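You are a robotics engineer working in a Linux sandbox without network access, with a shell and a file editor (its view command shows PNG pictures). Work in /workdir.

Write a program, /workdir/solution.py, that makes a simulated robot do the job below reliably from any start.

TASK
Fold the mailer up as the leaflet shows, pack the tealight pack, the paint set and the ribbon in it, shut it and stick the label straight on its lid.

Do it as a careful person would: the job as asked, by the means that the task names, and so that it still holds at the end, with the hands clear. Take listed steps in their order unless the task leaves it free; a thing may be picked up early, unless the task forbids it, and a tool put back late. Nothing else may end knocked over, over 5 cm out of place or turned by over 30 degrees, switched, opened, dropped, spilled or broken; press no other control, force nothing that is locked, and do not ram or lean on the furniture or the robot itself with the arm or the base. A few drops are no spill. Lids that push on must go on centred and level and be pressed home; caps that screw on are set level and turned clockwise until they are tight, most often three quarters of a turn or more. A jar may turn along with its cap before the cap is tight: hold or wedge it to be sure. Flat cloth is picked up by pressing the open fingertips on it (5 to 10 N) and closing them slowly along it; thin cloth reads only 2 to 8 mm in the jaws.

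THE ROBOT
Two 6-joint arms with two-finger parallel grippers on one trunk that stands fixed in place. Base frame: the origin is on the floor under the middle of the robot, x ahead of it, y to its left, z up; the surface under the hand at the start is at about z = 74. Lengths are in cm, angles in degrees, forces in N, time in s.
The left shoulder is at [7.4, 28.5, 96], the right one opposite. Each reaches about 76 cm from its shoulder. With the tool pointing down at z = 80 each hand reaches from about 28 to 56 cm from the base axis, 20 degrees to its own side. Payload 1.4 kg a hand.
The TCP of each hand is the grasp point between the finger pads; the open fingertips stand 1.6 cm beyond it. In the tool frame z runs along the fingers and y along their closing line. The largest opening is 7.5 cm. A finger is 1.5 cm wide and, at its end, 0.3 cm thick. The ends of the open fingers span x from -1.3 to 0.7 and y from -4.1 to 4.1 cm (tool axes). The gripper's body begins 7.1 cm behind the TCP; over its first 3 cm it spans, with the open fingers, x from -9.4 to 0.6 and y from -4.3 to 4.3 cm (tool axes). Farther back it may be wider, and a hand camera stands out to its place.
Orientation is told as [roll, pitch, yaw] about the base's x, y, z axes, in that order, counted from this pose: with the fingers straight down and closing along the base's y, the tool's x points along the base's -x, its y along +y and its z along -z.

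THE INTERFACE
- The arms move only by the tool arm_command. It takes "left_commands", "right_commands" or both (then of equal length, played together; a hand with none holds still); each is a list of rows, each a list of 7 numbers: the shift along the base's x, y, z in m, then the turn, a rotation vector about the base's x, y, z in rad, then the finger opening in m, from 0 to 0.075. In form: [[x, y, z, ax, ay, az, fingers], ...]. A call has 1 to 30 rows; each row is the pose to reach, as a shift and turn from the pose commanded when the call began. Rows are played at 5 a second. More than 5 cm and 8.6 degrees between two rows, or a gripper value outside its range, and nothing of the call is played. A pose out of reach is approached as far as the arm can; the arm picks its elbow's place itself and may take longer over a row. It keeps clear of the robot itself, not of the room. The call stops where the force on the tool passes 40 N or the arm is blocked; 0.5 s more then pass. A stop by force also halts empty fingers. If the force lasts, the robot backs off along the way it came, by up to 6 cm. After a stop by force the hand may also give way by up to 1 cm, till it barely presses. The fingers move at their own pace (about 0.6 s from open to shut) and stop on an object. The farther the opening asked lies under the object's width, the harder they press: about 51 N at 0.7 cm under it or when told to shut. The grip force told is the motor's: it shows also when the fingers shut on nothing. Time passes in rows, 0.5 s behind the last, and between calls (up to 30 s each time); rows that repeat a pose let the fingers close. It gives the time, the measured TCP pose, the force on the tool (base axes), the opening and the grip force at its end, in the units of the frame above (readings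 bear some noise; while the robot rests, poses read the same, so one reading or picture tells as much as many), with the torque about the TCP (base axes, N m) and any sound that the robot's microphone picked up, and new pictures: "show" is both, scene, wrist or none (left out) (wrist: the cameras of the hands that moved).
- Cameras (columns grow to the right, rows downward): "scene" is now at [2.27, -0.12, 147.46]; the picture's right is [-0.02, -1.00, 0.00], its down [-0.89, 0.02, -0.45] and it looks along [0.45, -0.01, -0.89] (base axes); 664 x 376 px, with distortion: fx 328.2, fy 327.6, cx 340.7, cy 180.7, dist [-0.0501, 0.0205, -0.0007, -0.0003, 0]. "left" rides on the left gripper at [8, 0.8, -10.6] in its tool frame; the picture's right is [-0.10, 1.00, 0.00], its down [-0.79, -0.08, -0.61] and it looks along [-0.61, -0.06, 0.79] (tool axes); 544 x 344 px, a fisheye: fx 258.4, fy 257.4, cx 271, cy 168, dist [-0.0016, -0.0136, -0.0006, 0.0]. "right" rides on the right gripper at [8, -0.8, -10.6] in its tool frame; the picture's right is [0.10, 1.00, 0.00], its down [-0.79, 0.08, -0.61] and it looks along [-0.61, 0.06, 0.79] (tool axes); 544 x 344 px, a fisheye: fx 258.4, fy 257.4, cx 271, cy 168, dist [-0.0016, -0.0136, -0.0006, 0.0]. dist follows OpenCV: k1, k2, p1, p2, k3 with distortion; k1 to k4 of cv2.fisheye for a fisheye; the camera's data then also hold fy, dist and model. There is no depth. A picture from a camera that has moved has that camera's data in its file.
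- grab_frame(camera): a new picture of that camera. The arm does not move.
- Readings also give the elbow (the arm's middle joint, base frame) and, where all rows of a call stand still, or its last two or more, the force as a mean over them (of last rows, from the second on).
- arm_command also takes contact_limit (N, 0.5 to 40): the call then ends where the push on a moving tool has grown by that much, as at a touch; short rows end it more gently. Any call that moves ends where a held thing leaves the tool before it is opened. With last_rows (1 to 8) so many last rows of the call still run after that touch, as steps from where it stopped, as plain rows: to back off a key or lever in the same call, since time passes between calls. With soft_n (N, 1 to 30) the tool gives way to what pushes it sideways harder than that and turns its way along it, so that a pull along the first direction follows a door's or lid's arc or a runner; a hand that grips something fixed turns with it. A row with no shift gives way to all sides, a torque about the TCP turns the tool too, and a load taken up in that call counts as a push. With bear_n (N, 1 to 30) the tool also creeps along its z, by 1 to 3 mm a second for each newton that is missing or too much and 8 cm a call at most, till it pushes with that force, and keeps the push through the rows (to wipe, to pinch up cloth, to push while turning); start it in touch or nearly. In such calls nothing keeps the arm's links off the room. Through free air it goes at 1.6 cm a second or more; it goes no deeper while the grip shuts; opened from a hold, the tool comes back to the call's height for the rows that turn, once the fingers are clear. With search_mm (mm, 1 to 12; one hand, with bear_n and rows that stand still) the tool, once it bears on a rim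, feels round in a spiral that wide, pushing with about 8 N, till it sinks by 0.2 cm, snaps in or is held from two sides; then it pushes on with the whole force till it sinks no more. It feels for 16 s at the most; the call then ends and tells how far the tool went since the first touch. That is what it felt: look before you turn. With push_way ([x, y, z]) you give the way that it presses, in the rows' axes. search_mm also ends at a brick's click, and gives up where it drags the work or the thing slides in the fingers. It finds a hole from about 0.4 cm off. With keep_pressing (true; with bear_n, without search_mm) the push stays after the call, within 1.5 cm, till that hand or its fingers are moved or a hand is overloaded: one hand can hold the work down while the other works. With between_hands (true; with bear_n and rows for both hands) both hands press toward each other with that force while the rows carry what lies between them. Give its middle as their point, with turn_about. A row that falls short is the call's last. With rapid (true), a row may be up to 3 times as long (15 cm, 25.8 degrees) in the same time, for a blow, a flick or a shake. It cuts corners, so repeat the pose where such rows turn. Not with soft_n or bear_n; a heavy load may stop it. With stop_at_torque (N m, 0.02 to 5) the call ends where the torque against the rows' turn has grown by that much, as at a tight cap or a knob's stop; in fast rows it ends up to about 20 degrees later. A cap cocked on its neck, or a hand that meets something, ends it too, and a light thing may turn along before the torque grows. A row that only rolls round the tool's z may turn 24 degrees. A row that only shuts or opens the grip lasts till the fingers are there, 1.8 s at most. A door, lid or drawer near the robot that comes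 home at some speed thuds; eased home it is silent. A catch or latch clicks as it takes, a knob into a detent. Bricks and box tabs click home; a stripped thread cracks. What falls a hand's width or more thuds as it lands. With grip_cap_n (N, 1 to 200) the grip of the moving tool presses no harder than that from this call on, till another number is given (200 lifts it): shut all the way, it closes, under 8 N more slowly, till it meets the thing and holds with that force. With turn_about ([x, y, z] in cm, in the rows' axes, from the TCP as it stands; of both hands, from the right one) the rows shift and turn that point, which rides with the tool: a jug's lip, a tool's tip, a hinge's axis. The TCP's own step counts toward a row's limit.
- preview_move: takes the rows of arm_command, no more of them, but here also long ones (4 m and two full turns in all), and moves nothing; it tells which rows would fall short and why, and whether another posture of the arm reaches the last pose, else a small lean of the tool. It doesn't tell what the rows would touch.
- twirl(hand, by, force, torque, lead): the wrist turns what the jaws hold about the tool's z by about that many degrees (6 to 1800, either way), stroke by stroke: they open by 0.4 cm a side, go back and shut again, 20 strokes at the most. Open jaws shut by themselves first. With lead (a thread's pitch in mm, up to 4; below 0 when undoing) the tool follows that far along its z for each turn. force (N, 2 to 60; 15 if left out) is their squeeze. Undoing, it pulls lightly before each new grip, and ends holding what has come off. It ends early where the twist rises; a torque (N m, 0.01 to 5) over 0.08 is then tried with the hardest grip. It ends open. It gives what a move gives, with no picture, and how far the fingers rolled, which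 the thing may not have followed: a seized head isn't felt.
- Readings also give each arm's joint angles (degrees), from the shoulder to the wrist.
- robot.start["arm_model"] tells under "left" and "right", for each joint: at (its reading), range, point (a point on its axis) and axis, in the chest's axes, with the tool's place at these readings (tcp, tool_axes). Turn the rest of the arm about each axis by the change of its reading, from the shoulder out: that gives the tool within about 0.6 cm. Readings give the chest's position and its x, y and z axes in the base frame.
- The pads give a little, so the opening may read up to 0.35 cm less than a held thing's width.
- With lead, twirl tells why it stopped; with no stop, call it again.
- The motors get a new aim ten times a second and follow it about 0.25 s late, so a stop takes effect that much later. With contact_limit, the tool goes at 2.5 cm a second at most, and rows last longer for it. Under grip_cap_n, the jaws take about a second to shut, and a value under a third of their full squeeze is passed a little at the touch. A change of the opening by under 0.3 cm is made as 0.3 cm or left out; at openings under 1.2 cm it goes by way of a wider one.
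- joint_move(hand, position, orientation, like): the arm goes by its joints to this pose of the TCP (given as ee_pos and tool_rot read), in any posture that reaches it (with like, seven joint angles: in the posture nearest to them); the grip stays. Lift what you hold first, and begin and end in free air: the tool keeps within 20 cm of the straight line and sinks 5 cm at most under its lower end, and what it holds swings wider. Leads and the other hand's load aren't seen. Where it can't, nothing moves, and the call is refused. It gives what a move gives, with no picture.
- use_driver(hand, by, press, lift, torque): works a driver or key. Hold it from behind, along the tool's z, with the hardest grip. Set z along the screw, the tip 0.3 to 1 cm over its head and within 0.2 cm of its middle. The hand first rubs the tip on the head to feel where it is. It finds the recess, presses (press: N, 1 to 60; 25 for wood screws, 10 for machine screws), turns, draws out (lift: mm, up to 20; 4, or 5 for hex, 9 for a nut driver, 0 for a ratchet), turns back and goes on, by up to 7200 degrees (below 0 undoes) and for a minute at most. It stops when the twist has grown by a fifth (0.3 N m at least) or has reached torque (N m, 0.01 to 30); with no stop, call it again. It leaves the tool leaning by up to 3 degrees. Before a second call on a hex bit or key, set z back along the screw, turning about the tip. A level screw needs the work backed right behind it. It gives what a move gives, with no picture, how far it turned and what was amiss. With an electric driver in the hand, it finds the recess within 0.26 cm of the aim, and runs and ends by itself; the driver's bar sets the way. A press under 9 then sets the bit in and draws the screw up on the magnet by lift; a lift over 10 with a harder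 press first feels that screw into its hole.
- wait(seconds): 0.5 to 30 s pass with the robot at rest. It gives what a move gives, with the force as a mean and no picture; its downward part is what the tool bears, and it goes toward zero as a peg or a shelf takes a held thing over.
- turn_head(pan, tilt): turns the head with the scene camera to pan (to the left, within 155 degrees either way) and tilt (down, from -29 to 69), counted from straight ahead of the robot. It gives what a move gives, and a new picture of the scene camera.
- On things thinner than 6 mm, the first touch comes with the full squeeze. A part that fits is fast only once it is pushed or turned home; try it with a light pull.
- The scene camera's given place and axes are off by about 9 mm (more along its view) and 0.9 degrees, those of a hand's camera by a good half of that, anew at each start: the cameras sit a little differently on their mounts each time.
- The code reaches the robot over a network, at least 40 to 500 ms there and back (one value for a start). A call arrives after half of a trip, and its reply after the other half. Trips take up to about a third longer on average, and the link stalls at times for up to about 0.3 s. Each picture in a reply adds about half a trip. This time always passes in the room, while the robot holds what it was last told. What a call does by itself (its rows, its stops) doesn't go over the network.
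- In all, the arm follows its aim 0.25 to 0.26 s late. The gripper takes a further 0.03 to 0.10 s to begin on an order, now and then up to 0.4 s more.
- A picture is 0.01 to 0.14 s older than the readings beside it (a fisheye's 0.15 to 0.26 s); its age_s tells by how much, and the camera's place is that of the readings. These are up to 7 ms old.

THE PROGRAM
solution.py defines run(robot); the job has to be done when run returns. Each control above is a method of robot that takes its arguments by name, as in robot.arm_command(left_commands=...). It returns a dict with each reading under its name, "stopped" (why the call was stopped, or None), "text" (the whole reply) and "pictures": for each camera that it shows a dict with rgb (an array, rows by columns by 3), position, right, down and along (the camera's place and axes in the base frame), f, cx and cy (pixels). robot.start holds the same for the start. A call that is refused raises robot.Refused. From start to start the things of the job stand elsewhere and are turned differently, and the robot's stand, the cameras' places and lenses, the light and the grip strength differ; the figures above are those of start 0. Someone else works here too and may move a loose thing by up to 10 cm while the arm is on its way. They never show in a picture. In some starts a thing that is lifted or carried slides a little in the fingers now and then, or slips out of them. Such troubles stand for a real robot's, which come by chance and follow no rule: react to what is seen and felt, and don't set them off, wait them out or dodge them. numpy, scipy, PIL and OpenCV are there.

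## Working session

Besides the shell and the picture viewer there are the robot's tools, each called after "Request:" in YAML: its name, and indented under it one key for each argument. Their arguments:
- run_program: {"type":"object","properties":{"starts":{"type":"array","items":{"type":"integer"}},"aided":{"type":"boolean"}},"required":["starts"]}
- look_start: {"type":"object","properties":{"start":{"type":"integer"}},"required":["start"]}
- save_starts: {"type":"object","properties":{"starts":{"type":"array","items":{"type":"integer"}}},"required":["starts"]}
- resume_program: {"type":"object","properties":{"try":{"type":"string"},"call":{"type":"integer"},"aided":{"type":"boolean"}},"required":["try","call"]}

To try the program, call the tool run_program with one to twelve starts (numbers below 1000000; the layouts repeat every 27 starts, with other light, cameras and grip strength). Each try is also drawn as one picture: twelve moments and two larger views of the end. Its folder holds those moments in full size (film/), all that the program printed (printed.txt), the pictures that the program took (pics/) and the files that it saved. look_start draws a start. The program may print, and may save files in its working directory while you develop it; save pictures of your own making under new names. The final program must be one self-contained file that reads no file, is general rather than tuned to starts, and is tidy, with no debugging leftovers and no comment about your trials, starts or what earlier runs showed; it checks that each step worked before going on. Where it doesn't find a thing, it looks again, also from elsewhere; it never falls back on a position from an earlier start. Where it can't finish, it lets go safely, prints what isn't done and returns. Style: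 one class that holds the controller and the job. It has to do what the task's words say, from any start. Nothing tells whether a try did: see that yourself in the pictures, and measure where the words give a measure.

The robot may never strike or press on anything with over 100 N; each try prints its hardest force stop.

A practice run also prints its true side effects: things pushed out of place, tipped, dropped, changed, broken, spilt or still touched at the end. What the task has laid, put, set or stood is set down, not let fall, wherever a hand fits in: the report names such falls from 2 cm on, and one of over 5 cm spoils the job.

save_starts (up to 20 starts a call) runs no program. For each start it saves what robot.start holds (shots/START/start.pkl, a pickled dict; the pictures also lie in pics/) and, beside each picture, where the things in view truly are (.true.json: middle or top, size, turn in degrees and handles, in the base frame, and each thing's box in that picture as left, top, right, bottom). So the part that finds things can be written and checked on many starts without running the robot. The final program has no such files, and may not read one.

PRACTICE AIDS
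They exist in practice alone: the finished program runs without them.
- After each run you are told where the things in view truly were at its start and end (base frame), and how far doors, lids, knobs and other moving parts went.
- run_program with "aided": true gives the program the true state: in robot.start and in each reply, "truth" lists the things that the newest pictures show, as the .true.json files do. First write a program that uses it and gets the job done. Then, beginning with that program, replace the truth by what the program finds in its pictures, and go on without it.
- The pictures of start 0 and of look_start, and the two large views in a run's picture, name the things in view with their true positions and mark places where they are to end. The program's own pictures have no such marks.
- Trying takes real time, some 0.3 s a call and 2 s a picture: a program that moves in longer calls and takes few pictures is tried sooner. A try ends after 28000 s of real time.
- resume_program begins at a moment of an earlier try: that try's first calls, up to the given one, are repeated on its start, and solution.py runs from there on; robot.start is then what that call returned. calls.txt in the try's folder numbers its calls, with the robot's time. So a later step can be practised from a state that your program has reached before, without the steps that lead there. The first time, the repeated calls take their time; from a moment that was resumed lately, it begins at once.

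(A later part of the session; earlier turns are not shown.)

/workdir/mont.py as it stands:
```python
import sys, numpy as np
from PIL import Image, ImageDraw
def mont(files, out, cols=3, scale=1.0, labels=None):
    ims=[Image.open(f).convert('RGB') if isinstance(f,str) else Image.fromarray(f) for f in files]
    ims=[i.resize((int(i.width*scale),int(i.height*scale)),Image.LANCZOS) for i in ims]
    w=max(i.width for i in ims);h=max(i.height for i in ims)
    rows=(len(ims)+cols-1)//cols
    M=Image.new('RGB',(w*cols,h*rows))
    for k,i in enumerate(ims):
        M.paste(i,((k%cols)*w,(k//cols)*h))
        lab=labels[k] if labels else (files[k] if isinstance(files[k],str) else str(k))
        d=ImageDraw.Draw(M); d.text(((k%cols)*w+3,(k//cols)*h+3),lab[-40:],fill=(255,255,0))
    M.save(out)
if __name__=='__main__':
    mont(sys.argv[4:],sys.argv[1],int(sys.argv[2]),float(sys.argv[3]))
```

View /workdir/view/a.png

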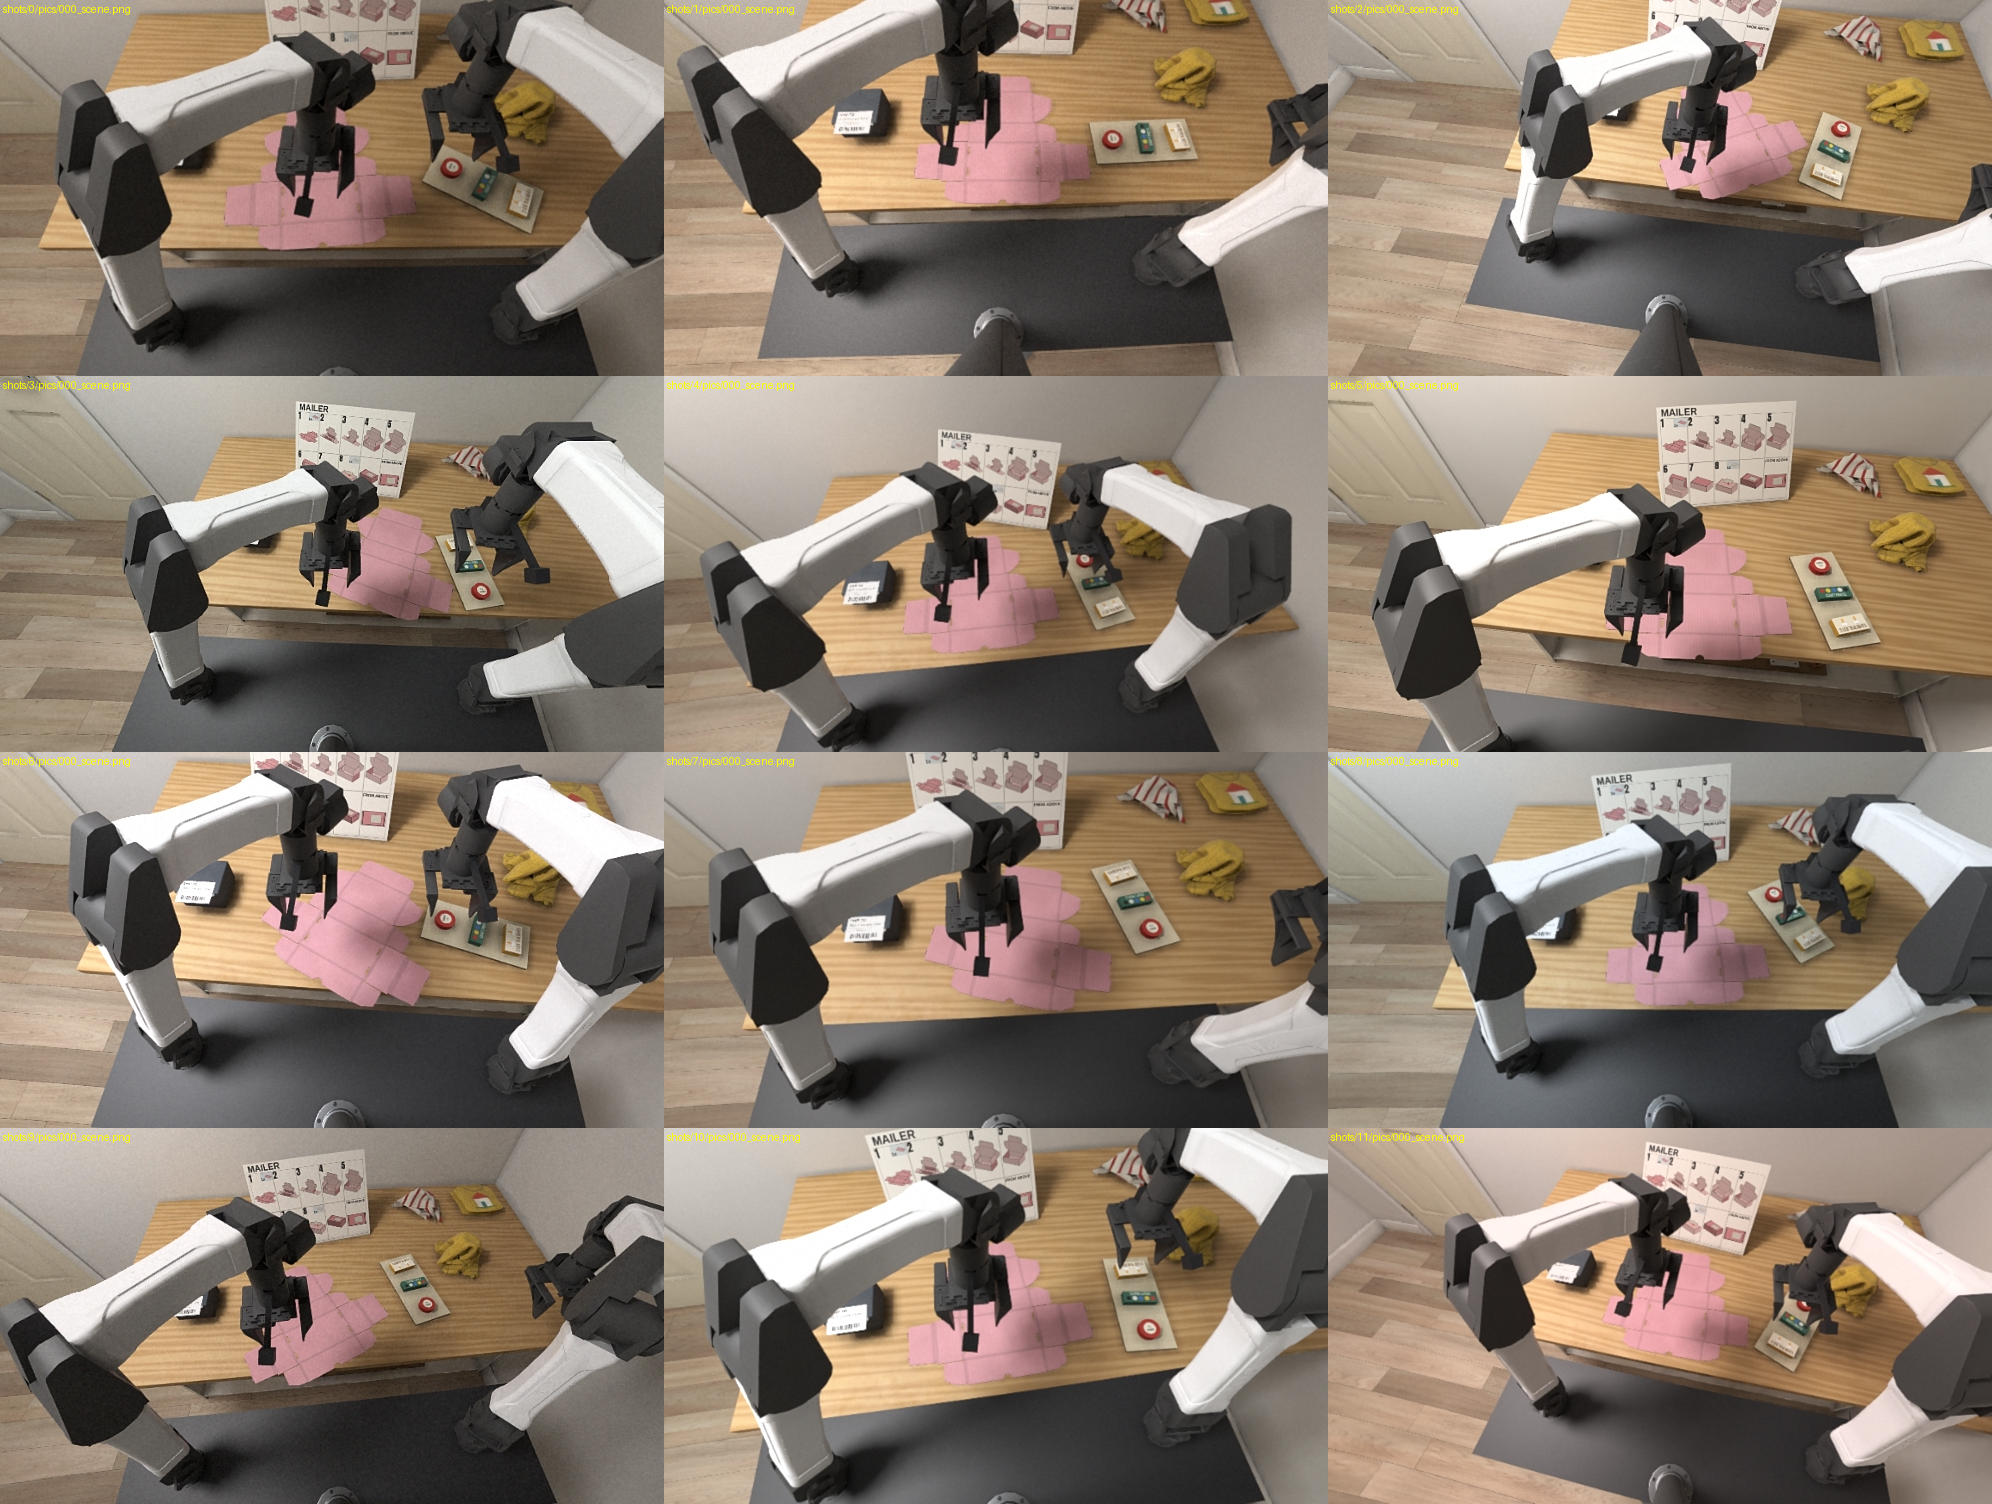

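```bash
cd /workdir; cat > solution.py <<'EOF'
import numpy as np, pickle
from scipy.spatial.transform import Rotation as Rot
R0=np.diag([-1.,1,-1])
def rpy(r,p,y): return Rot.from_euler('xyz',[r,p,y],degrees=True).as_matrix()@R0
class A:
    def __init__(s,robot):
        s.r=robot; s.last=robot.start
        s.p={h:np.array(robot.start[h+'_ee_pos'],float) for h in('left','right')}
        s.R={h:rpy(*robot.start[h+'_tool_rot']) for h in('left','right')}
        s.g={'left':7.5,'right':7.5}
    def go(s,h,p,R=None,g=None,**k):
        p=np.array(p,float); R=s.R[h] if R is None else R; g=s.g[h] if g is None else g
        d=p-s.p[h]; rv=Rot.from_matrix(R@s.R[h].T).as_rotvec()
        n=int(max(1,np.ceil(np.linalg.norm(d)/3),np.ceil(np.degrees(np.linalg.norm(rv))/6)))
        rows=[list(d*i/n/100)+list(rv*i/n)+[g/100] for i in range(1,n+1)]
        rows+=[rows[-1]]*2
        o=s.r.arm_command(**{h+'_commands':rows},**k)
        s.p[h]=p;s.R[h]=R;s.g[h]=g
        print(h,p,o[h+'_ee_pos'],o[h+'_tool_rot'],o[h+'_wrist_force'],o['stopped'])
        return o
def run(robot):
    a=A(robot)
    print([k for k in dir(robot) if not k.startswith('_')])
    for t in robot.start['truth']: print(t)
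    o=a.go('left',[32,40,100],rpy(0,0,0))
    print(o['text'])
    o=a.go('right',[28,-45,100],rpy(0,0,0))
    o=robot.turn_head(pan=0,tilt=55)
    print(o['text'])
    for t in o['truth']: print(t)
    a.go('left',[40,41,92],rpy(0,0,0),show='wrist')
    a.go('left',[38,41,86],rpy(0,-50,0),show='wrist')
    a.go('left',[36,30,95],rpy(0,-50,0))
    a.go('left',[55,10,100],rpy(0,-65,0),show='wrist')
    a.go('left',[62,4,102],rpy(0,-65,0),show='wrist')
    a.go('left',[62,-6,102],rpy(0,-65,0),show='wrist')
    a.go('left',[62,-6,92],rpy(0,-65,0),show='wrist')
    a.go('left',[62,4,92],rpy(0,-65,0),show='wrist')
    a.go('left',[55,5,92],rpy(0,-30,0),show='wrist')
    a.go('left',[50,5,92],rpy(0,0,0),show='wrist')
    a.go('left',[36,15,84],rpy(0,0,0),show='wrist')
    o=a.go('left',[36,-5,84],rpy(0,0,0),show='wrist')
    for t in o['truth']: print(t)
EOF
```

```text
(no output)
```

Request:
run_program:
  starts: [0]
  aided: true

```text
start 0: the program ran to its end; ended at 41 s after 15 calls; force stops 0; side effects: none; picture: runs/003_start0/film.png
truly, at the start (base frame, cm): mailer middle [35.5, 4.3, 74.1], turned -86.0 degrees; tealight pack middle [34.2, -44.4, 75.9], turned -28.0 degrees; mailer inside top [35.9, 4.3, 74.3], turned -86.0 degrees; paint set middle [38.8, -36.7, 75.9], turned -35.0 degrees; ribbon middle [43.3, -28.9, 75.8], turned -31.0 degrees; label middle [44.5, 41.0, 81.5], turned -90.0 degrees; mailer front wall middle [26.8, 3.7, 74.1], turned to 0.0 degrees (shut 90.0, open 0.0); mailer left front ear middle [26.1, 15.7, 74.1], turned to -0.0 degrees (shut 90.0, open 0.0); mailer right front ear middle [27.7, -8.3, 74.1], turned to -0.0 degrees (shut 90.0, open 0.0); mailer right inner wall middle [36.8, -15.6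, 74.1], turned to 0.0 degrees (shut 90.0, open 0.0); mailer right wall top middle [36.6, -12.2, 74.1], turned to 0.0 degrees (shut 90.0, open 0.0); mailer left outer wall middle [34.6, 17.2, 74.1], turned to -0.0 degrees (shut 90.0, open 0.0); mailer right outer wall middle [36.4, -8.7, 74.1], turned to -0.0 degrees (shut 90.0, open 0.0); mailer back wall middle [44.3, 4.9, 74.1], turned to -0.0 degrees (shut 90.0, open 0.0); mailer left wall top middle [34.4, 20.7, 74.1], turned to 0.0 degrees (shut 90.0, open 0.0); project board middle [38.8, -36.7, 74.4], turned -31.0 degrees
truly, at the end (base frame, cm): mailer middle [35.5, 4.3, 74.1], turned -86.0 degrees; tealight pack middle [34.2, -44.4, 75.9], turned -28.0 degrees; mailer inside top [35.9, 4.3, 74.3], turned -86.0 degrees; paint set middle [38.8, -36.7, 75.9], turned -35.0 degrees; ribbon middle [43.3, -28.9, 75.8], turned -31.0 degrees; label middle [44.5, 41.0, 81.5], turned -90.0 degrees; mailer right outer wall middle [36.4, -8.7, 74.1], turned to -0.0 degrees (shut 90.0, open 0.0); mailer right back ear middle [45.0, -7.1, 74.1], turned to 0.0 degrees (shut 90.0, open 0.0); mailer right wall top middle [36.6, -12.2, 74.1], turned to 0.0 degrees (shut 90.0, open 0.0); mailer back wall middle [44.3, 4.9, 74.1], turned to -0.0 degrees (shut 90.0, open 0.0); mailer right inner wall middle [36.8, -15.6, 74.1], turned to 0.0 degrees (shut 90.0, open 0.0); mailer right front ear middle [27.7, -8.3, 74.1], turned to -0.0 degrees (shut 90.0, open 0.0); mailer right lid wing middle [53.7, -5.6, 74.1], turned to 0.0 degrees (shut 90.0, open 0.0); mailer front wall middle [26.8, 3.7, 74.1], turned to 0.0 degrees (shut 90.0, open 0.0); mailer lid middle [52.9, 5.4, 74.1], turned to -0.0 degrees (shut 90.0, open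 0.0); mailer left back ear middle [43.4, 16.8, 74.1], turned to 0.0 degrees (shut 90.0, open 0.0)
truly, parts that move: mailer front wall turns from 90 (shut) to 0 (open) degrees: 0 at the start, 0 to 0 on the way, 0 at the end; mailer left front ear turns from 90 (shut) to 0 (open) degrees: -0 at the start, -0 to -0 on the way, -0 at the end; mailer right front ear turns from 90 (shut) to 0 (open) degrees: -0 at the start, -0 to -0 on the way, -0 at the end; mailer right inner wall turns from 90 (shut) to 0 (open) degrees: 0 at the start, 0 to 0 on the way, 0 at the end; mailer right wall top turns from 90 (shut) to 0 (open) degrees: 0 at the start, 0 to 0 on the way, 0 at the end; mailer left outer wall turns from 90 (shut) to 0 (open) degrees: -0 at the start, -0 to -0 on the way, -0 at the end; mailer right outer wall turns from 90 (shut) to 0 (open) degrees: -0 at the start, -0 to -0 on the way, -0 at the end; mailer back wall turns from 90 (shut) to 0 (open) degrees: -0 at the start, -0 to -0 on the way, -0 at the end
 'centre': [34.2, -44.4, 75.9], 'size': [8.2, 4.2, 2.0], 'yaw': -28.0, 'tilt': 0, 'foot_top_z': [74.9, 76.9]}
{'name': 'mailer inside', 'top': [35.9, 4.3, 74.3], 'size': [15.2, 8.6], 'yaw': -86.0}
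{'name': 'paint set', 'centre': [38.8, -36.7, 75.9], 'size': [8.8, 3.2, 2.0], 'yaw': -35.0, 'tilt': 0, 'foot_top_z': [74.9, 76.9]}
{'name': 'ribbon', 'centre': [43.3, -28.9, 75.8], 'size': [5.2, 5.2, 1.8], 'yaw': -31.0, 'tilt': 0, 'foot_top_z': [74.9, 76.7]}
{'name': 'label', 'centre': [44.5, 41.0, 81.5], 'size': [9.0, 6.6, 0.0], 'yaw': -90.0, 'tilt': 0, 'foot_top_z': [81.5, 81.6]}
{'name': 'mailer right outer wall', 'centre': [36.4, -8.7, 74.1], 'moves': 'turns', 'axis': [-1.0, -0.07, 0.0], 'pivot': [36.2, -5.5, 74.1], 'now': -0.0, 'shut_open': [90.0, 0.0]}
{'name': 'mailer right back ear', 'centre': [45.0, -7.1, 74.1], 'handles': [[44.7, -9.1, 74.1]], 'moves': 'turns', 'axis': [-1.0, -0.07, 0.0], 'pivot': [45.0, -4.6, 74.1], 'now': 0.0, 'shut_open': [90.0, 0.0]}
{'name': 'mailer right wall top', 'centre': [36.6, -12.2, 74.1], 'moves': 'turns', 'axis': [-1.0, -0.07, 0.0], 'pivot': [36.6, -11.8, 74.1], 'now': 0.0, 'shut_open': [90.0, 0.0]}
{'name': 'mailer back wall', 'centre': [44.3, 4.9, 74.1], 'moves': 'turns', 'axis': [0.07, -1.0, 0.0], 'pivot': [41.1, 4.6, 74.1], 'now': -0.0, 'shut_open': [90.0, 0.0]}
{'name': 'mailer right inner wall', 'centre': [36.8, -15.6, 74.1], 'handles': [[37.0, -17.9, 74.1]], 'moves': 'turns', 'axis': [-1.0, -0.07, 0.0], 'pivot': [36.6, -12.5, 74.1], 'now': 0.0, 'shut_open': [90.0, 0.0]}
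{'name': 'mailer right front ear', 'centre': [27.7, -8.3, 74.1], 'handles': [[28.2, -10.2, 74.1]], 'moves': 'turns', 'axis': [-1.0, -0.07, 0.0], 'pivot': [27.3, -5.8, 74.1], 'now': -0.0, 'shut_open': [90.0, 0.0]}
{'name': 'mailer right lid wing', 'centre': [53.7, -5.6, 74.1], 'handles': [[55.0, -7.8, 74.1]], 'moves': 'turns', 'axis': [-1.0, -0.07, 0.0], 'pivot': [53.3, -3.3, 74.1], 'now': 0.0, 'shut_open': [90.0, 0.0]}
{'name': 'mailer front wall', 'centre': [26.8, 3.7, 74.1], 'moves': 'turns', 'axis': [-0.07, 1.0, 0.0], 'pivot': [29.9, 3.9, 74.1], 'now': 0.0, 'shut_open': [90.0, 0.0]}
{'name': 'mailer lid', 'centre': [52.9, 5.4, 74.1], 'moves': 'turns', 'axis': [0.07, -1.0, 0.0], 'pivot': [47.4, 5.1, 74.1], 'now': -0.0, 'shut_open': [90.0, 0.0]}
{'name': 'mailer left back ear', 'centre': [43.4, 16.8, 74.1], 'handles': [[42.8, 18.7, 74.1]], 'moves': 'turns', 'axis': [1.0, 0.07, 0.0], 'pivot': [43.7, 14.3, 74.1], 'now': 0.0, 'shut_open': [90.0, 0.0]}
```

```bash
cd /workdir; ls runs/003_start0 runs/003_start0/pics; grep -v "^{" runs/003_start0/printed.txt | cut -c1-250; cat runs/003_start0/calls.txt | cut -c1-200
```

```text
runs/003_start0:
calls.txt
film
film.png
pics
printed.txt
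solution.py

runs/003_start0/pics:
000_left.json
000_left.png
000_right.json
000_right.png
000_scene.json
000_scene.png
004_scene.json
004_scene.png
005_left.json
005_left.png
006_left.json
006_left.png
009_left.json
009_left.png
011_left.json
011_left.png
012_left.json
012_left.png
014_left.json
014_left.png
015_left.json
015_left.png
016_left.json
016_left.png
018_left.json
018_left.png
019_left.json
019_left.png
020_left.json
020_left.png
['Refused', 'start']
left [ 32.  40. 100.] [31.92, 40.14, 100.05] [0.6, -0.1, 0.1] [-1.0, -0.6, -1.1] None
time_s: 3.8
left_ee_pos: [31.92, 40.14, 100.05]
left_tool_rot: [0.6, -0.1, 0.1]
left_wrist_force: [-1.0, -0.6, -1.1]
left_mean force: [-1.58, -0.34, -0.84]
left_torque: [-0.02, 0.03, 0.01]
left_grip_width: 7.5
left_grip_force: 0.1
left_joint angles: [-18.2, 10.3, 0.0, 88.7, 80.7, 90.6, -18.1]
left_elbow: [12.41, 32.09, 121.99]
right_ee_pos: [33.22, -21.17, 98.25]
right_tool_rot: [0.4, 0.1, 0.0]
right_wrist_force: [-0.7, 0.7, -0.3]
right_mean force: [0.06, 0.19, 0.45]
right_torque: [0.0, 0.01, -0.01]
right_grip_width: 7.5
right_grip_force: 0.1
right_joint angles: [15.4, 12.2, 0.0, 90.5, 77.3, 89.6, 15.3]
right_elbow: [13.3, -27.99, 121.79]
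left joints allow a turn about the tool's z of: [100.0, -140.0]
chest position: [0.02, -0.01, 96.0]
chest axes: [[1.0, 0.0, 0.0], [0.0, 1.0, 0.0], [0.0, 0.0, 1.0]]
head pan, tilt: [-1.0, 63.2]
right [ 28. -45. 100.] [28.11, -45.11, 100.14] [-0.3, 0.0, -0.4] [-1.2, 0.7, -0.5] None
time_s: 8.6
left_ee_pos: [31.95, 40.14, 100.06]
left_tool_rot: [0.6, -0.1, 0.1]
left_wrist_force: [-1.9, -1.3, -0.1]
left_torque: [0.02, 0.05, 0.02]
left_grip_width: 7.5
left_grip_force: 0.0
left_joint angles: [-18.2, 10.3, 0.0, 88.7, 80.7, 90.5, -18.1]
left_elbow: [12.41, 32.09, 121.99]
right_ee_pos: [28.11, -45.11, 100.14]
right_tool_rot: [-0.3, 0.0, -0.4]
right_wrist_force: [-1.2, 1.1, -0.2]
right_torque: [-0.01, -0.01, -0.03]
right_grip_width: 7.5
right_grip_force: 0.0
right_joint angles: [-29.6, 7.2, 0.0, 92.0, 80.6, 90.3, -29.1]
right_elbow: [10.61, -32.61, 122.2]
chest position: [0.02, -0.01, 96.0]
chest axes: [[1.0, 0.0, 0.0], [0.0, 1.0, 0.0], [0.0, 0.0, 1.0]]
head pan, tilt: [0.0, 55.0]
left [40. 41. 92.] [39.7, 41.15, 92.21] [0.5, 0.1, -0.2] [-1.6, -0.2, -0.9] None
left [38. 41. 86.] [38.13, 41.15, 85.82] [0.3, -49.6, -0.3] [0.7, 0.8, 0.0] None
left [36. 30. 95.] [35.77, 30.07, 94.63] [-0.1, -49.6, -0.1] [0.4, 0.2, -0.5] None
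left [ 55.  10. 100.] [54.71, 10.07, 100.17] [-0.2, -65.2, 0.0] [-1.2, 0.6, -0.4] None
left [ 62.   4. 102.] [61.86, 4.1, 102.58] [-0.5, -65.4, 0.3] [-1.9, 1.3, -1.1] None
left [ 62.  -6. 102.] [61.71, -5.83, 101.57] [0.7, -64.6, -1.0] [-1.4, -0.1, 0.4] None
left [62. -6. 92.] [61.85, -5.89, 90.78] [2.3, -63.7, -2.3] [2.9, -3.6, -0.8] None
left [62.  4. 92.] [61.97, 4.05, 91.21] [1.1, -64.3, -0.4] [1.0, -1.1, -0.6] None
left [55.  5. 92.] [54.99, 5.0, 92.4] [0.2, -30.9, -0.3] [-2.0, 0.7, -0.9] None
left [50.  5. 92.] [53.59, 4.99, 93.2] [-0.8, -22.8, 0.1] [-2.7, 1.5, -1.3] None
left [36. 15. 84.] [39.69, 14.85, 84.01] [0.2, -20.9, 0.3] [1.2, -0.7, 0.3] None
left [36. -5. 84.] [39.19, -4.93, 84.33] [-0.6, -20.8, 0.0] [-1.1, 1.8, 1.1] None
1 3.8 s arm_command
2 7.0 s arm_command
3 8.6 s turn_head
4 11.1 s arm_command
5 14.5 s arm_command
6 17.0 s arm_command
7 20.4 s arm_command
8 22.9 s arm_command
9 25.5 s arm_command
10 28.0 s arm_command
11 30.4 s arm_command
12 33.2 s arm_command
13 34.8 s arm_command
14 37.8 s arm_command
15 40.8 s arm_command
```

```bash
cd /workdir; P=runs/003_start0/pics; python3 mont.py view/a.png 3 1 $P/004_scene.png $P/005_left.png $P/006_left.png $P/009_left.png $P/011_left.png $P/012_left.png $P/014_left.png $P/015_left.png $P/016_left.png $P/018_left.png $P/019_left.png $P/020_left.png
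```

```text
(no output)
```

View /workdir/view/a.png

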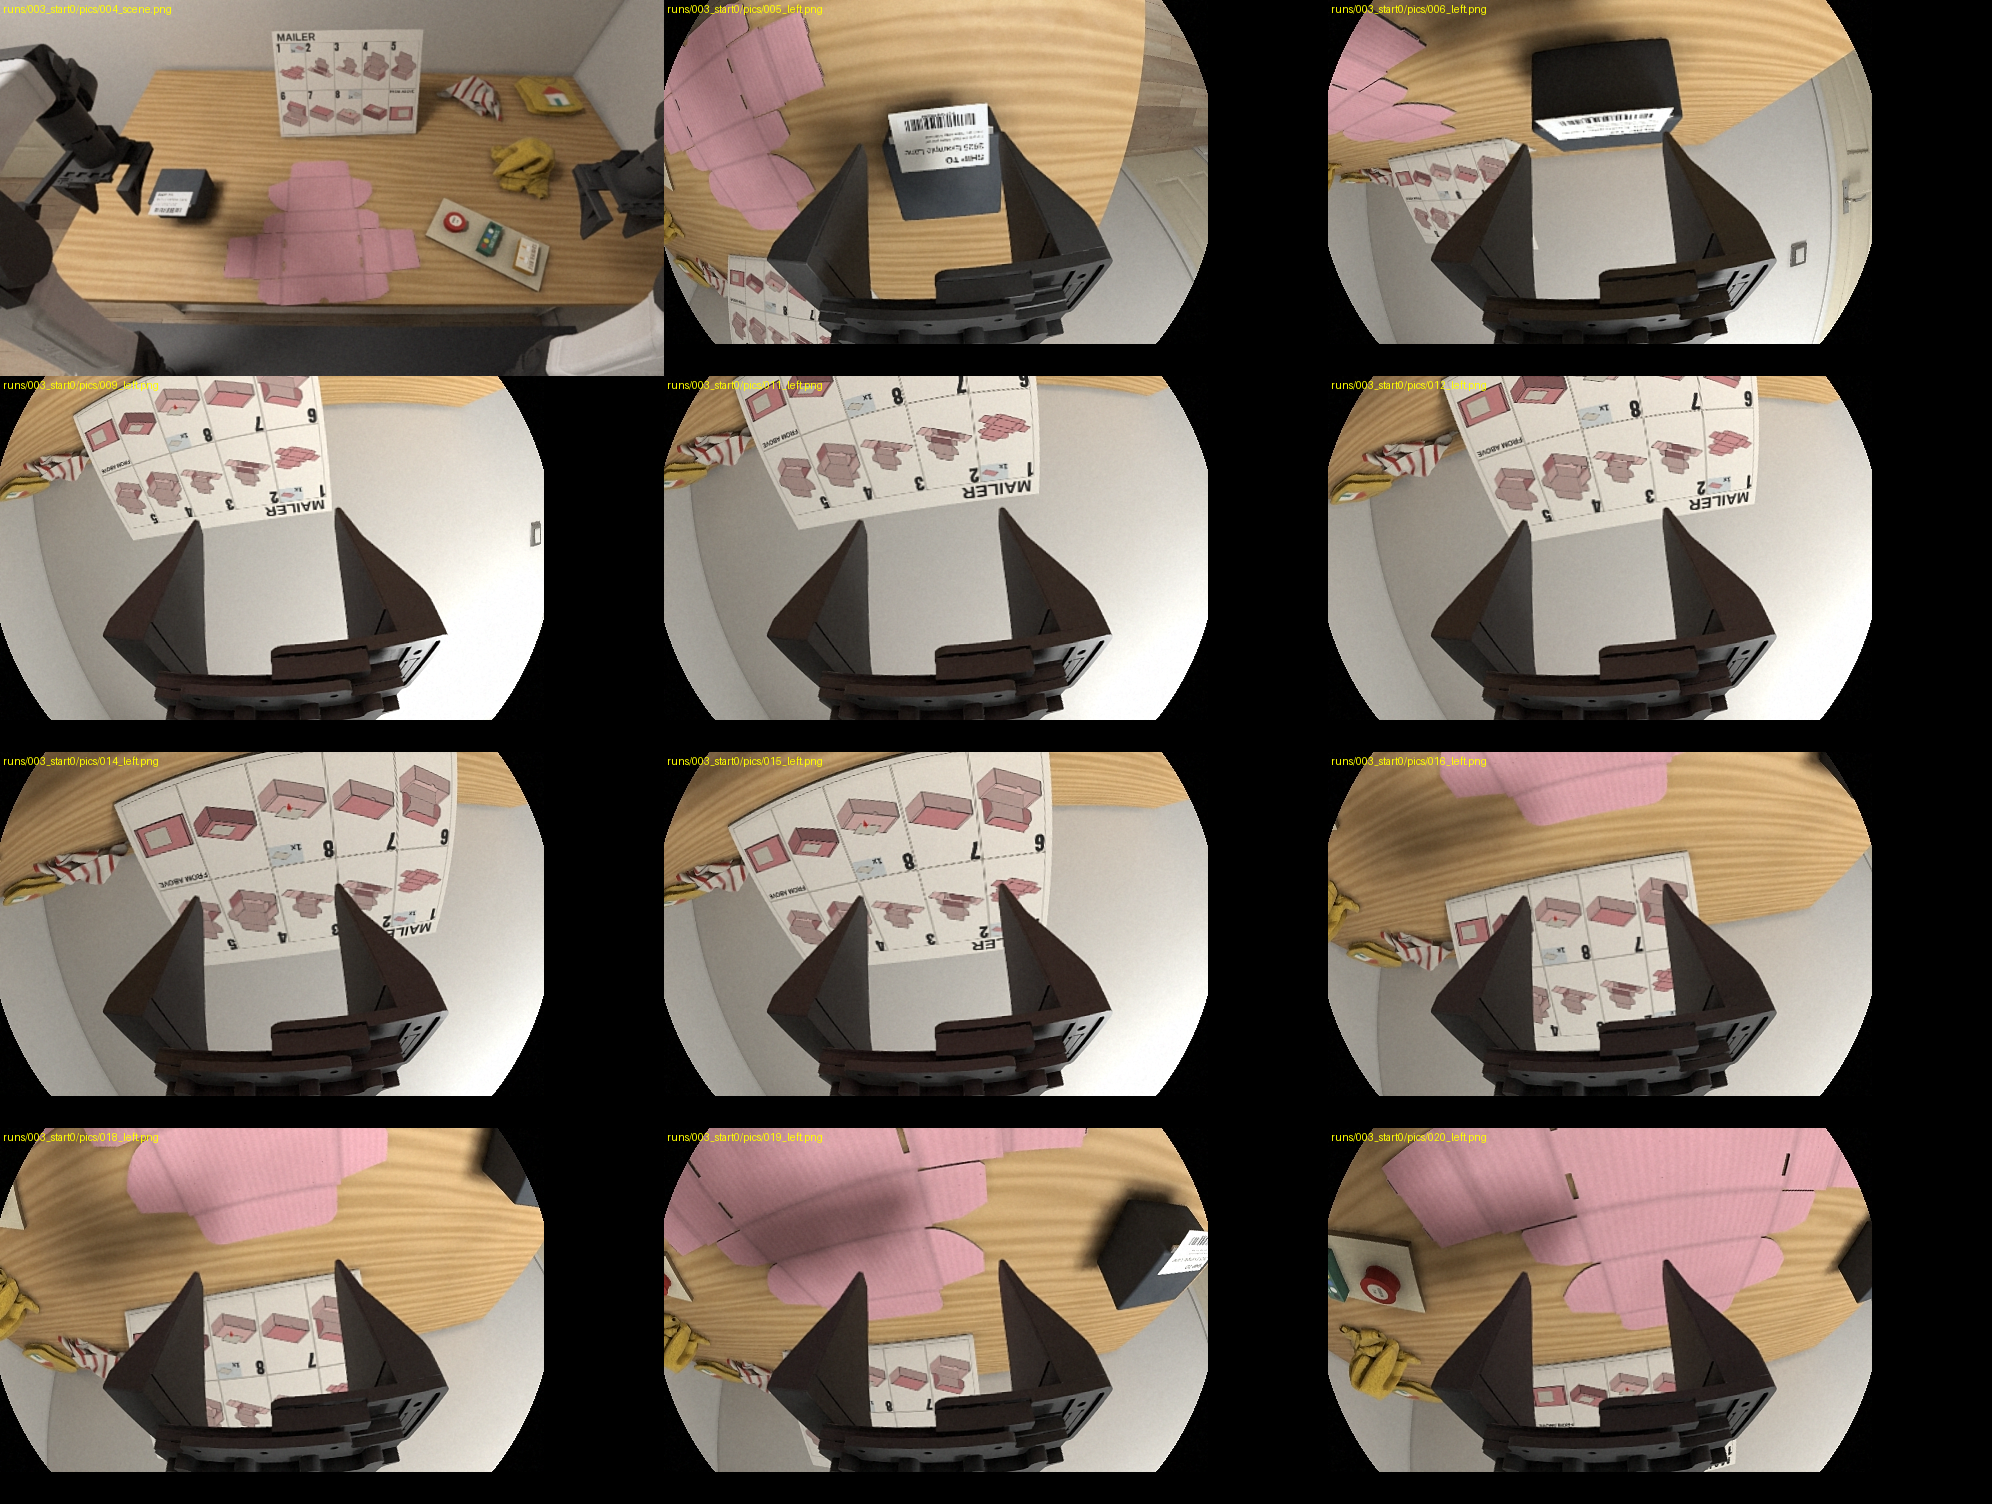

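```bash
cd /workdir; python3 - <<'EOF'
s=open('solution.py').read()
s=s[:s.index('def run(robot)')]+'''def run(robot):
    a=A(robot)
    T={}
    def tr(o):
        for t in o['truth']: T[t['name']]=t
    o=a.go('left',[32,40,100],rpy(0,0,0))
    o=a.go('right',[28,-45,100],rpy(0,0,0))
    tr(robot.turn_head(pan=0,tilt=55))
    a.go('left',[55,10,100],rpy(0,-75,0))
    for y in (10,2,-6): tr(a.go('left',[72,y,103],rpy(0,-75,0),show='wrist'))
    for y in (-6,2,10): tr(a.go('left',[70,y,92],rpy(0,-75,0),show='wrist'))
    a.go('left',[60,10,95],rpy(0,-75,0))
    a.go('left',[50,10,84],rpy(0,-20,0))
    for x,y in ((56,5),(56,16),(48,18),(40,22),(40,14),(32,15),(32,4),(40,4),(40,-8)):
        tr(a.go('left',[x,y,81],rpy(0,0,0),show='wrist'))
    a.go('left',[32,30,90],rpy(0,0,0))
    a.go('right',[40,-37,90],rpy(0,0,0),show='wrist')
    a.go('right',[40,-37,82],rpy(0,0,0),show='wrist')
    for t in T.values(): print(t)
    print('\\n'*60)
'''
open('solution.py','w').write(s)
EOF
```

```text
(no output)
```

Request:
run_program:
  starts: [0]
  aided: true

```text
start 0: the program ran to its end; ended at 60 s after 24 calls; force stops 0; side effects: none; picture: runs/004_start0/film.png
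truly, at the start (base frame, cm): mailer middle [35.5, 4.3, 74.1], turned -86.0 degrees; tealight pack middle [34.2, -44.4, 75.9], turned -28.0 degrees; mailer inside top [35.9, 4.3, 74.3], turned -86.0 degrees; paint set middle [38.8, -36.7, 75.9], turned -35.0 degrees; ribbon middle [43.3, -28.9, 75.8], turned -31.0 degrees; label middle [44.5, 41.0, 81.5], turned -90.0 degrees; mailer front wall middle [26.8, 3.7, 74.1], turned to 0.0 degrees (shut 90.0, open 0.0); mailer left front ear middle [26.1, 15.7, 74.1], turned to -0.0 degrees (shut 90.0, open 0.0); mailer right front ear middle [27.7, -8.3, 74.1], turned to -0.0 degrees (shut 90.0, open 0.0); mailer right inner wall middle [36.8, -15.6, 74.1], turned to 0.0 degrees (shut 90.0, open 0.0); mailer right wall top middle [36.6, -12.2, 74.1], turned to 0.0 degrees (shut 90.0, open 0.0); mailer left outer wall middle [34.6, 17.2, 74.1], turned to -0.0 degrees (shut 90.0, open 0.0); mailer right outer wall middle [36.4, -8.7, 74.1], turned to -0.0 degrees (shut 90.0, open 0.0); mailer back wall middle [44.3, 4.9, 74.1], turned to -0.0 degrees (shut 90.0, open 0.0); mailer left wall top middle [34.4, 20.7, 74.1], turned to 0.0 degrees (shut 90.0, open 0.0); project board middle [38.8, -36.7, 74.4], turned -31.0 degrees
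truly, at the end (base frame, cm): mailer middle [35.5, 4.3, 74.1], turned -86.0 degrees; tealight pack middle [34.2, -44.4, 75.9], turned -28.0 degrees; mailer inside top [35.9, 4.3, 74.3], turned -86.0 degrees; paint set middle [38.8, -36.7, 75.9], turned -35.0 degrees; ribbon middle [43.3, -28.9, 75.8], turned -31.0 degrees; label middle [44.5, 41.0, 81.5], turned -90.0 degrees; project board middle [38.8, -36.7, 74.4], turned -31.0 degrees; mailer left inner wall middle [34.2, 24.1, 74.1], turned to 0.0 degrees (shut 90.0, open 0.0); label feeder middle [49.5, 41.0, 77.7], turned -90.0 degrees; mailer right inner wall middle [36.8, -15.6, 74.1], turned to 0.0 degrees (shut 90.0, open 0.0); mailer left wall top middle [34.4, 20.7, 74.1], turned to 0.0 degrees (shut 90.0, open 0.0); mailer right wall top middle [36.6, -12.2, 74.1], turned to 0.0 degrees (shut 90.0, open 0.0); yellow t-shirt middle [61.7, -52.9, 77.4], its own corners (two of the hem, then the upper outer ends) [[71.4, -49.7, 74.3], [62.1, -49.4, 74.1], [54.8, -45.7, 74.4], [65.1, -62.5, 74.1]], the middle of its top edge [52.2, -57.0, 75.1], 23% lying open; mailer left outer wall middle [34.6, 17.2, 74.1], turned to -0.0 degrees (shut 90.0, open 0.0); mailer left front ear middle [26.1, 15.7, 74.1], turned to -0.0 degrees (shut 90.0, open 0.0); mailer right outer wall middle [36.4, -8.7, 74.1], turned to -0.0 degrees (shut 90.0, open 0.0)
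truly, parts that move: mailer front wall turns from 90 (shut) to 0 (open) degrees: 0 at the start, 0 to 0 on the way, 0 at the end; mailer left front ear turns from 90 (shut) to 0 (open) degrees: -0 at the start, -0 to -0 on the way, -0 at the end; mailer right front ear turns from 90 (shut) to 0 (open) degrees: -0 at the start, -0 to -0 on the way, -0 at the end; mailer right inner wall turns from 90 (shut) to 0 (open) degrees: 0 at the start, 0 to 0 on the way, 0 at the end; mailer right wall top turns from 90 (shut) to 0 (open) degrees: 0 at the start, 0 to 0 on the way, 0 at the end; mailer left outer wall turns from 90 (shut) to 0 (open) degrees: -0 at the start, -0 to -0 on the way, -0 at the end; mailer right outer wall turns from 90 (shut) to 0 (open) degrees: -0 at the start, -0 to -0 on the way, -0 at the end; mailer back wall turns from 90 (shut) to 0 (open) degrees: -0 at the start, -0 to -0 on the way, -0 at the end
 'pivot': [52.2, 14.1, 74.1], 'now': 0.0, 'shut_open': [90.0, 0.0]}
{'name': 'mailer right inner wall', 'centre': [36.8, -15.6, 74.1], 'handles': [[37.0, -17.9, 74.1]], 'moves': 'turns', 'axis': [-1.0, -0.07, 0.0], 'pivot': [36.6, -12.5, 74.1], 'now': 0.0, 'shut_open': [90.0, 0.0]}
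{'name': 'yellow t-shirt', 'centre': [61.7, -52.9, 77.4], 'corners': [[52.1, -57.5, 74.3], [65.2, -64.3, 74.8], [70.2, -46.5, 74.9], [55.4, -44.7, 75.5]], 'top_z': 85.6, 'own_corners': [[71.4, -49.7, 74.3], [62.1, -49.4, 74.1], [54.8, -45.7, 74.4], [65.1, -62.5, 74.1]], 'lies_open': 0.23, 'neck': [52.2, -57.0, 75.1]}
{'name': 'mailer leaflet', 'centre': [84.2, -1.9, 87.3], 'size': [42.0, 19.3, 26.5], 'yaw': -87.0, 'tilt': 0, 'foot_top_z': [74.0, 100.5]}
{'name': 'mailer tuck flap', 'centre': [61.2, 6.0, 74.1], 'handles': [[63.2, 6.1, 74.1]], 'moves': 'turns', 'axis': [0.07, -1.0, 0.0], 'pivot': [58.4, 5.8, 74.1], 'now': -0.0, 'shut_open': [90.0, 0.0]}
{'name': 'mailer lid', 'centre': [52.9, 5.4, 74.1], 'moves': 'turns', 'axis': [0.07, -1.0, 0.0], 'pivot': [47.4, 5.1, 74.1], 'now': -0.0, 'shut_open': [90.0, 0.0]}
{'name': 'mailer right lid wing', 'centre': [53.7, -5.6, 74.1], 'handles': [[55.0, -7.8, 74.1]], 'moves': 'turns', 'axis': [-1.0, -0.07, 0.0], 'pivot': [53.3, -3.3, 74.1], 'now': 0.0, 'shut_open': [90.0, 0.0]}
{'name': 'mailer back wall', 'centre': [44.3, 4.9, 74.1], 'moves': 'turns', 'axis': [0.07, -1.0, 0.0], 'pivot': [41.1, 4.6, 74.1], 'now': -0.0, 'shut_open': [90.0, 0.0]}
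{'name': 'mailer right back ear', 'centre': [45.0, -7.1, 74.1], 'handles': [[44.7, -9.1, 74.1]], 'moves': 'turns', 'axis': [-1.0, -0.07, 0.0], 'pivot': [45.0, -4.6, 74.1], 'now': 0.0, 'shut_open': [90.0, 0.0]}
{'name': 'mailer right outer wall', 'centre': [36.4, -8.7, 74.1], 'moves': 'turns', 'axis': [-1.0, -0.07, 0.0], 'pivot': [36.2, -5.5, 74.1], 'now': -0.0, 'shut_open': [90.0, 0.0]}
{'name': 'mailer front wall', 'centre': [26.8, 3.7, 74.1], 'moves': 'turns', 'axis': [-0.07, 1.0, 0.0], 'pivot': [29.9, 3.9, 74.1], 'now': 0.0, 'shut_open': [90.0, 0.0]}
{'name': 'mailer right front ear', 'centre': [27.7, -8.3, 74.1], 'handles': [[28.2, -10.2, 74.1]], 'moves': 'turns', 'axis': [-1.0, -0.07, 0.0], 'pivot': [27.3, -5.8, 74.1], 'now': -0.0, 'shut_open': [90.0, 0.0]}
{'name': 'mailer right wall top', 'centre': [36.6, -12.2, 74.1], 'moves': 'turns', 'axis': [-1.0, -0.07, 0.0], 'pivot': [36.6, -11.8, 74.1], 'now': 0.0, 'shut_open': [90.0, 0.0]}
```

```bash
cd /workdir; P=runs/004_start0/pics; ls $P/*.png | tr '\n' ' '; grep -v "^{" runs/004_start0/printed.txt | grep .| cut -c1-150;  grep "^{" runs/004_start0/printed.txt | grep -E "left (lid|inner|back)|feeder"; python3 - <<'EOF'
from PIL import Image
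import glob, numpy as np
from mont import mont
f=sorted(glob.glob('runs/004_start0/pics/*_left.png'))[1:7]
mont([np.array(Image.open(x).rotate(180).crop((70,130,480,344))) for x in f],'view/a.png',2,2.2)
EOF
```

```text
runs/004_start0/pics/000_left.png runs/004_start0/pics/000_right.png runs/004_start0/pics/000_scene.png runs/004_start0/pics/004_scene.png runs/004_start0/pics/006_left.png runs/004_start0/pics/008_left.png runs/004_start0/pics/009_left.png runs/004_start0/pics/010_left.png runs/004_start0/pics/012_left.png runs/004_start0/pics/013_left.png runs/004_start0/pics/017_left.png runs/004_start0/pics/019_left.png runs/004_start0/pics/020_left.png runs/004_start0/pics/021_left.png runs/004_start0/pics/023_left.png runs/004_start0/pics/024_left.png runs/004_start0/pics/025_left.png runs/004_start0/pics/027_left.png runs/004_start0/pics/028_left.png runs/004_start0/pics/031_right.png runs/004_start0/pics/032_right.png left [ 32.  40. 100.] [31.91, 40.16, 100.08] [0.6, -0.1, 0.1] [-1.0, -0.6, -1.1] None
right [ 28. -45. 100.] [28.09, -45.12, 100.15] [-0.4, -0.1, -0.4] [-1.3, 0.7, -0.5] None
left [ 55.  10. 100.] [54.77, 10.18, 99.77] [0.2, -74.2, -0.3] [-1.2, 0.9, -0.7] None
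left [ 72.  10. 103.] [71.95, 9.98, 103.52] [-1.2, -75.4, 1.4] [-2.9, 1.8, -0.4] None
left [ 72.   2. 103.] [71.96, 3.11, 104.12] [-2.1, -76.5, 1.7] [-0.9, 0.5, -0.2] None
left [ 72.  -6. 103.] [71.86, 3.0, 102.61] [1.7, -74.7, -1.9] [0.1, 0.3, -0.4] None
left [70. -6. 92.] [70.03, 2.86, 91.12] [2.2, -74.6, -2.3] [3.8, -0.7, 1.3] None
left [70.  2. 92.] [69.78, 11.23, 90.67] [1.3, -74.1, -0.7] [1.9, -1.0, -0.6] None
left [70. 10. 92.] [69.6, 19.16, 90.95] [0.6, -74.1, -0.1] [1.3, -0.1, -0.5] None
left [60. 10. 95.] [59.88, 18.91, 94.31] [1.7, -74.3, -1.9] [0.7, -1.0, 0.2] None
left [50. 10. 84.] [49.74, 18.96, 84.23] [0.2, -21.0, -0.2] [-1.2, 1.4, 0.5] None
left [56.  5. 81.] [54.78, 15.31, 82.43] [0.0, -6.7, 0.1] [-1.6, 0.4, -0.3] None
left [56. 16. 81.] [53.72, 26.38, 80.28] [0.5, -3.4, 0.3] [3.1, -0.6, -1.0] None
left [48. 18. 81.] [46.01, 28.25, 81.18] [0.4, -4.4, 0.2] [1.1, 0.1, 0.1] None
left [40. 22. 81.] [38.25, 32.12, 81.31] [0.3, -4.7, 0.2] [2.2, -1.5, 0.7] None
left [40. 14. 81.] [38.18, 24.11, 81.77] [-0.5, -5.3, -0.1] [-0.5, 0.8, 0.5] None
left [32. 15. 81.] [30.31, 25.14, 81.66] [-0.5, -4.8, 0.0] [1.2, 0.5, 0.1] None
left [32.  4. 81.] [30.13, 14.08, 81.71] [-0.5, -5.3, -0.1] [-0.9, 0.2, 0.3] None
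left [40.  4. 81.] [38.23, 14.2, 81.81] [-0.2, -5.8, 0.2] [-0.5, -0.2, -0.2] None
left [40. -8. 81.] [38.17, 2.17, 81.95] [-0.7, -5.5, -0.1] [-0.9, 0.3, -0.7] None
left [32. 30. 90.] [30.02, 40.04, 90.16] [0.0, -4.4, 0.2] [0.5, -0.2, -0.2] None
right [ 40. -37.  90.] [39.79, -37.01, 90.19] [0.1, 0.2, 0.0] [-2.2, 0.1, -0.7] None
right [ 40. -37.  82.] [40.09, -37.13, 82.33] [0.0, -0.4, 0.0] [0.4, -0.2, -0.2] None
{'name': 'label feeder', 'centre': [49.5, 41.0, 77.7], 'size': [12.0, 11.8, 7.5], 'yaw': -90.0, 'tilt': 0, 'foot_top_z': [74.0, 81.5]}
{'name': 'mailer left inner wall', 'centre': [34.2, 24.1, 74.1], 'handles': [[34.0, 26.5, 74.1]], 'moves': 'turns', 'axis': [1.0, 0.07, 0.0], 'pivot': [34.4, 21.0, 74.1], 'now': 0.0, 'shut_open': [90.0, 0.0]}
{'name': 'mailer left back ear', 'centre': [43.4, 16.8, 74.1], 'handles': [[42.8, 18.7, 74.1]], 'moves': 'turns', 'axis': [1.0, 0.07, 0.0], 'pivot': [43.7, 14.3, 74.1], 'now': 0.0, 'shut_open': [90.0, 0.0]}
{'name': 'mailer left lid wing', 'centre': [52.2, 16.4, 74.1], 'handles': [[53.2, 18.8, 74.1]], 'moves': 'turns', 'axis': [1.0, 0.07, 0.0], 'pivot': [52.2, 14.1, 74.1], 'now': 0.0, 'shut_open': [90.0, 0.0]}
```

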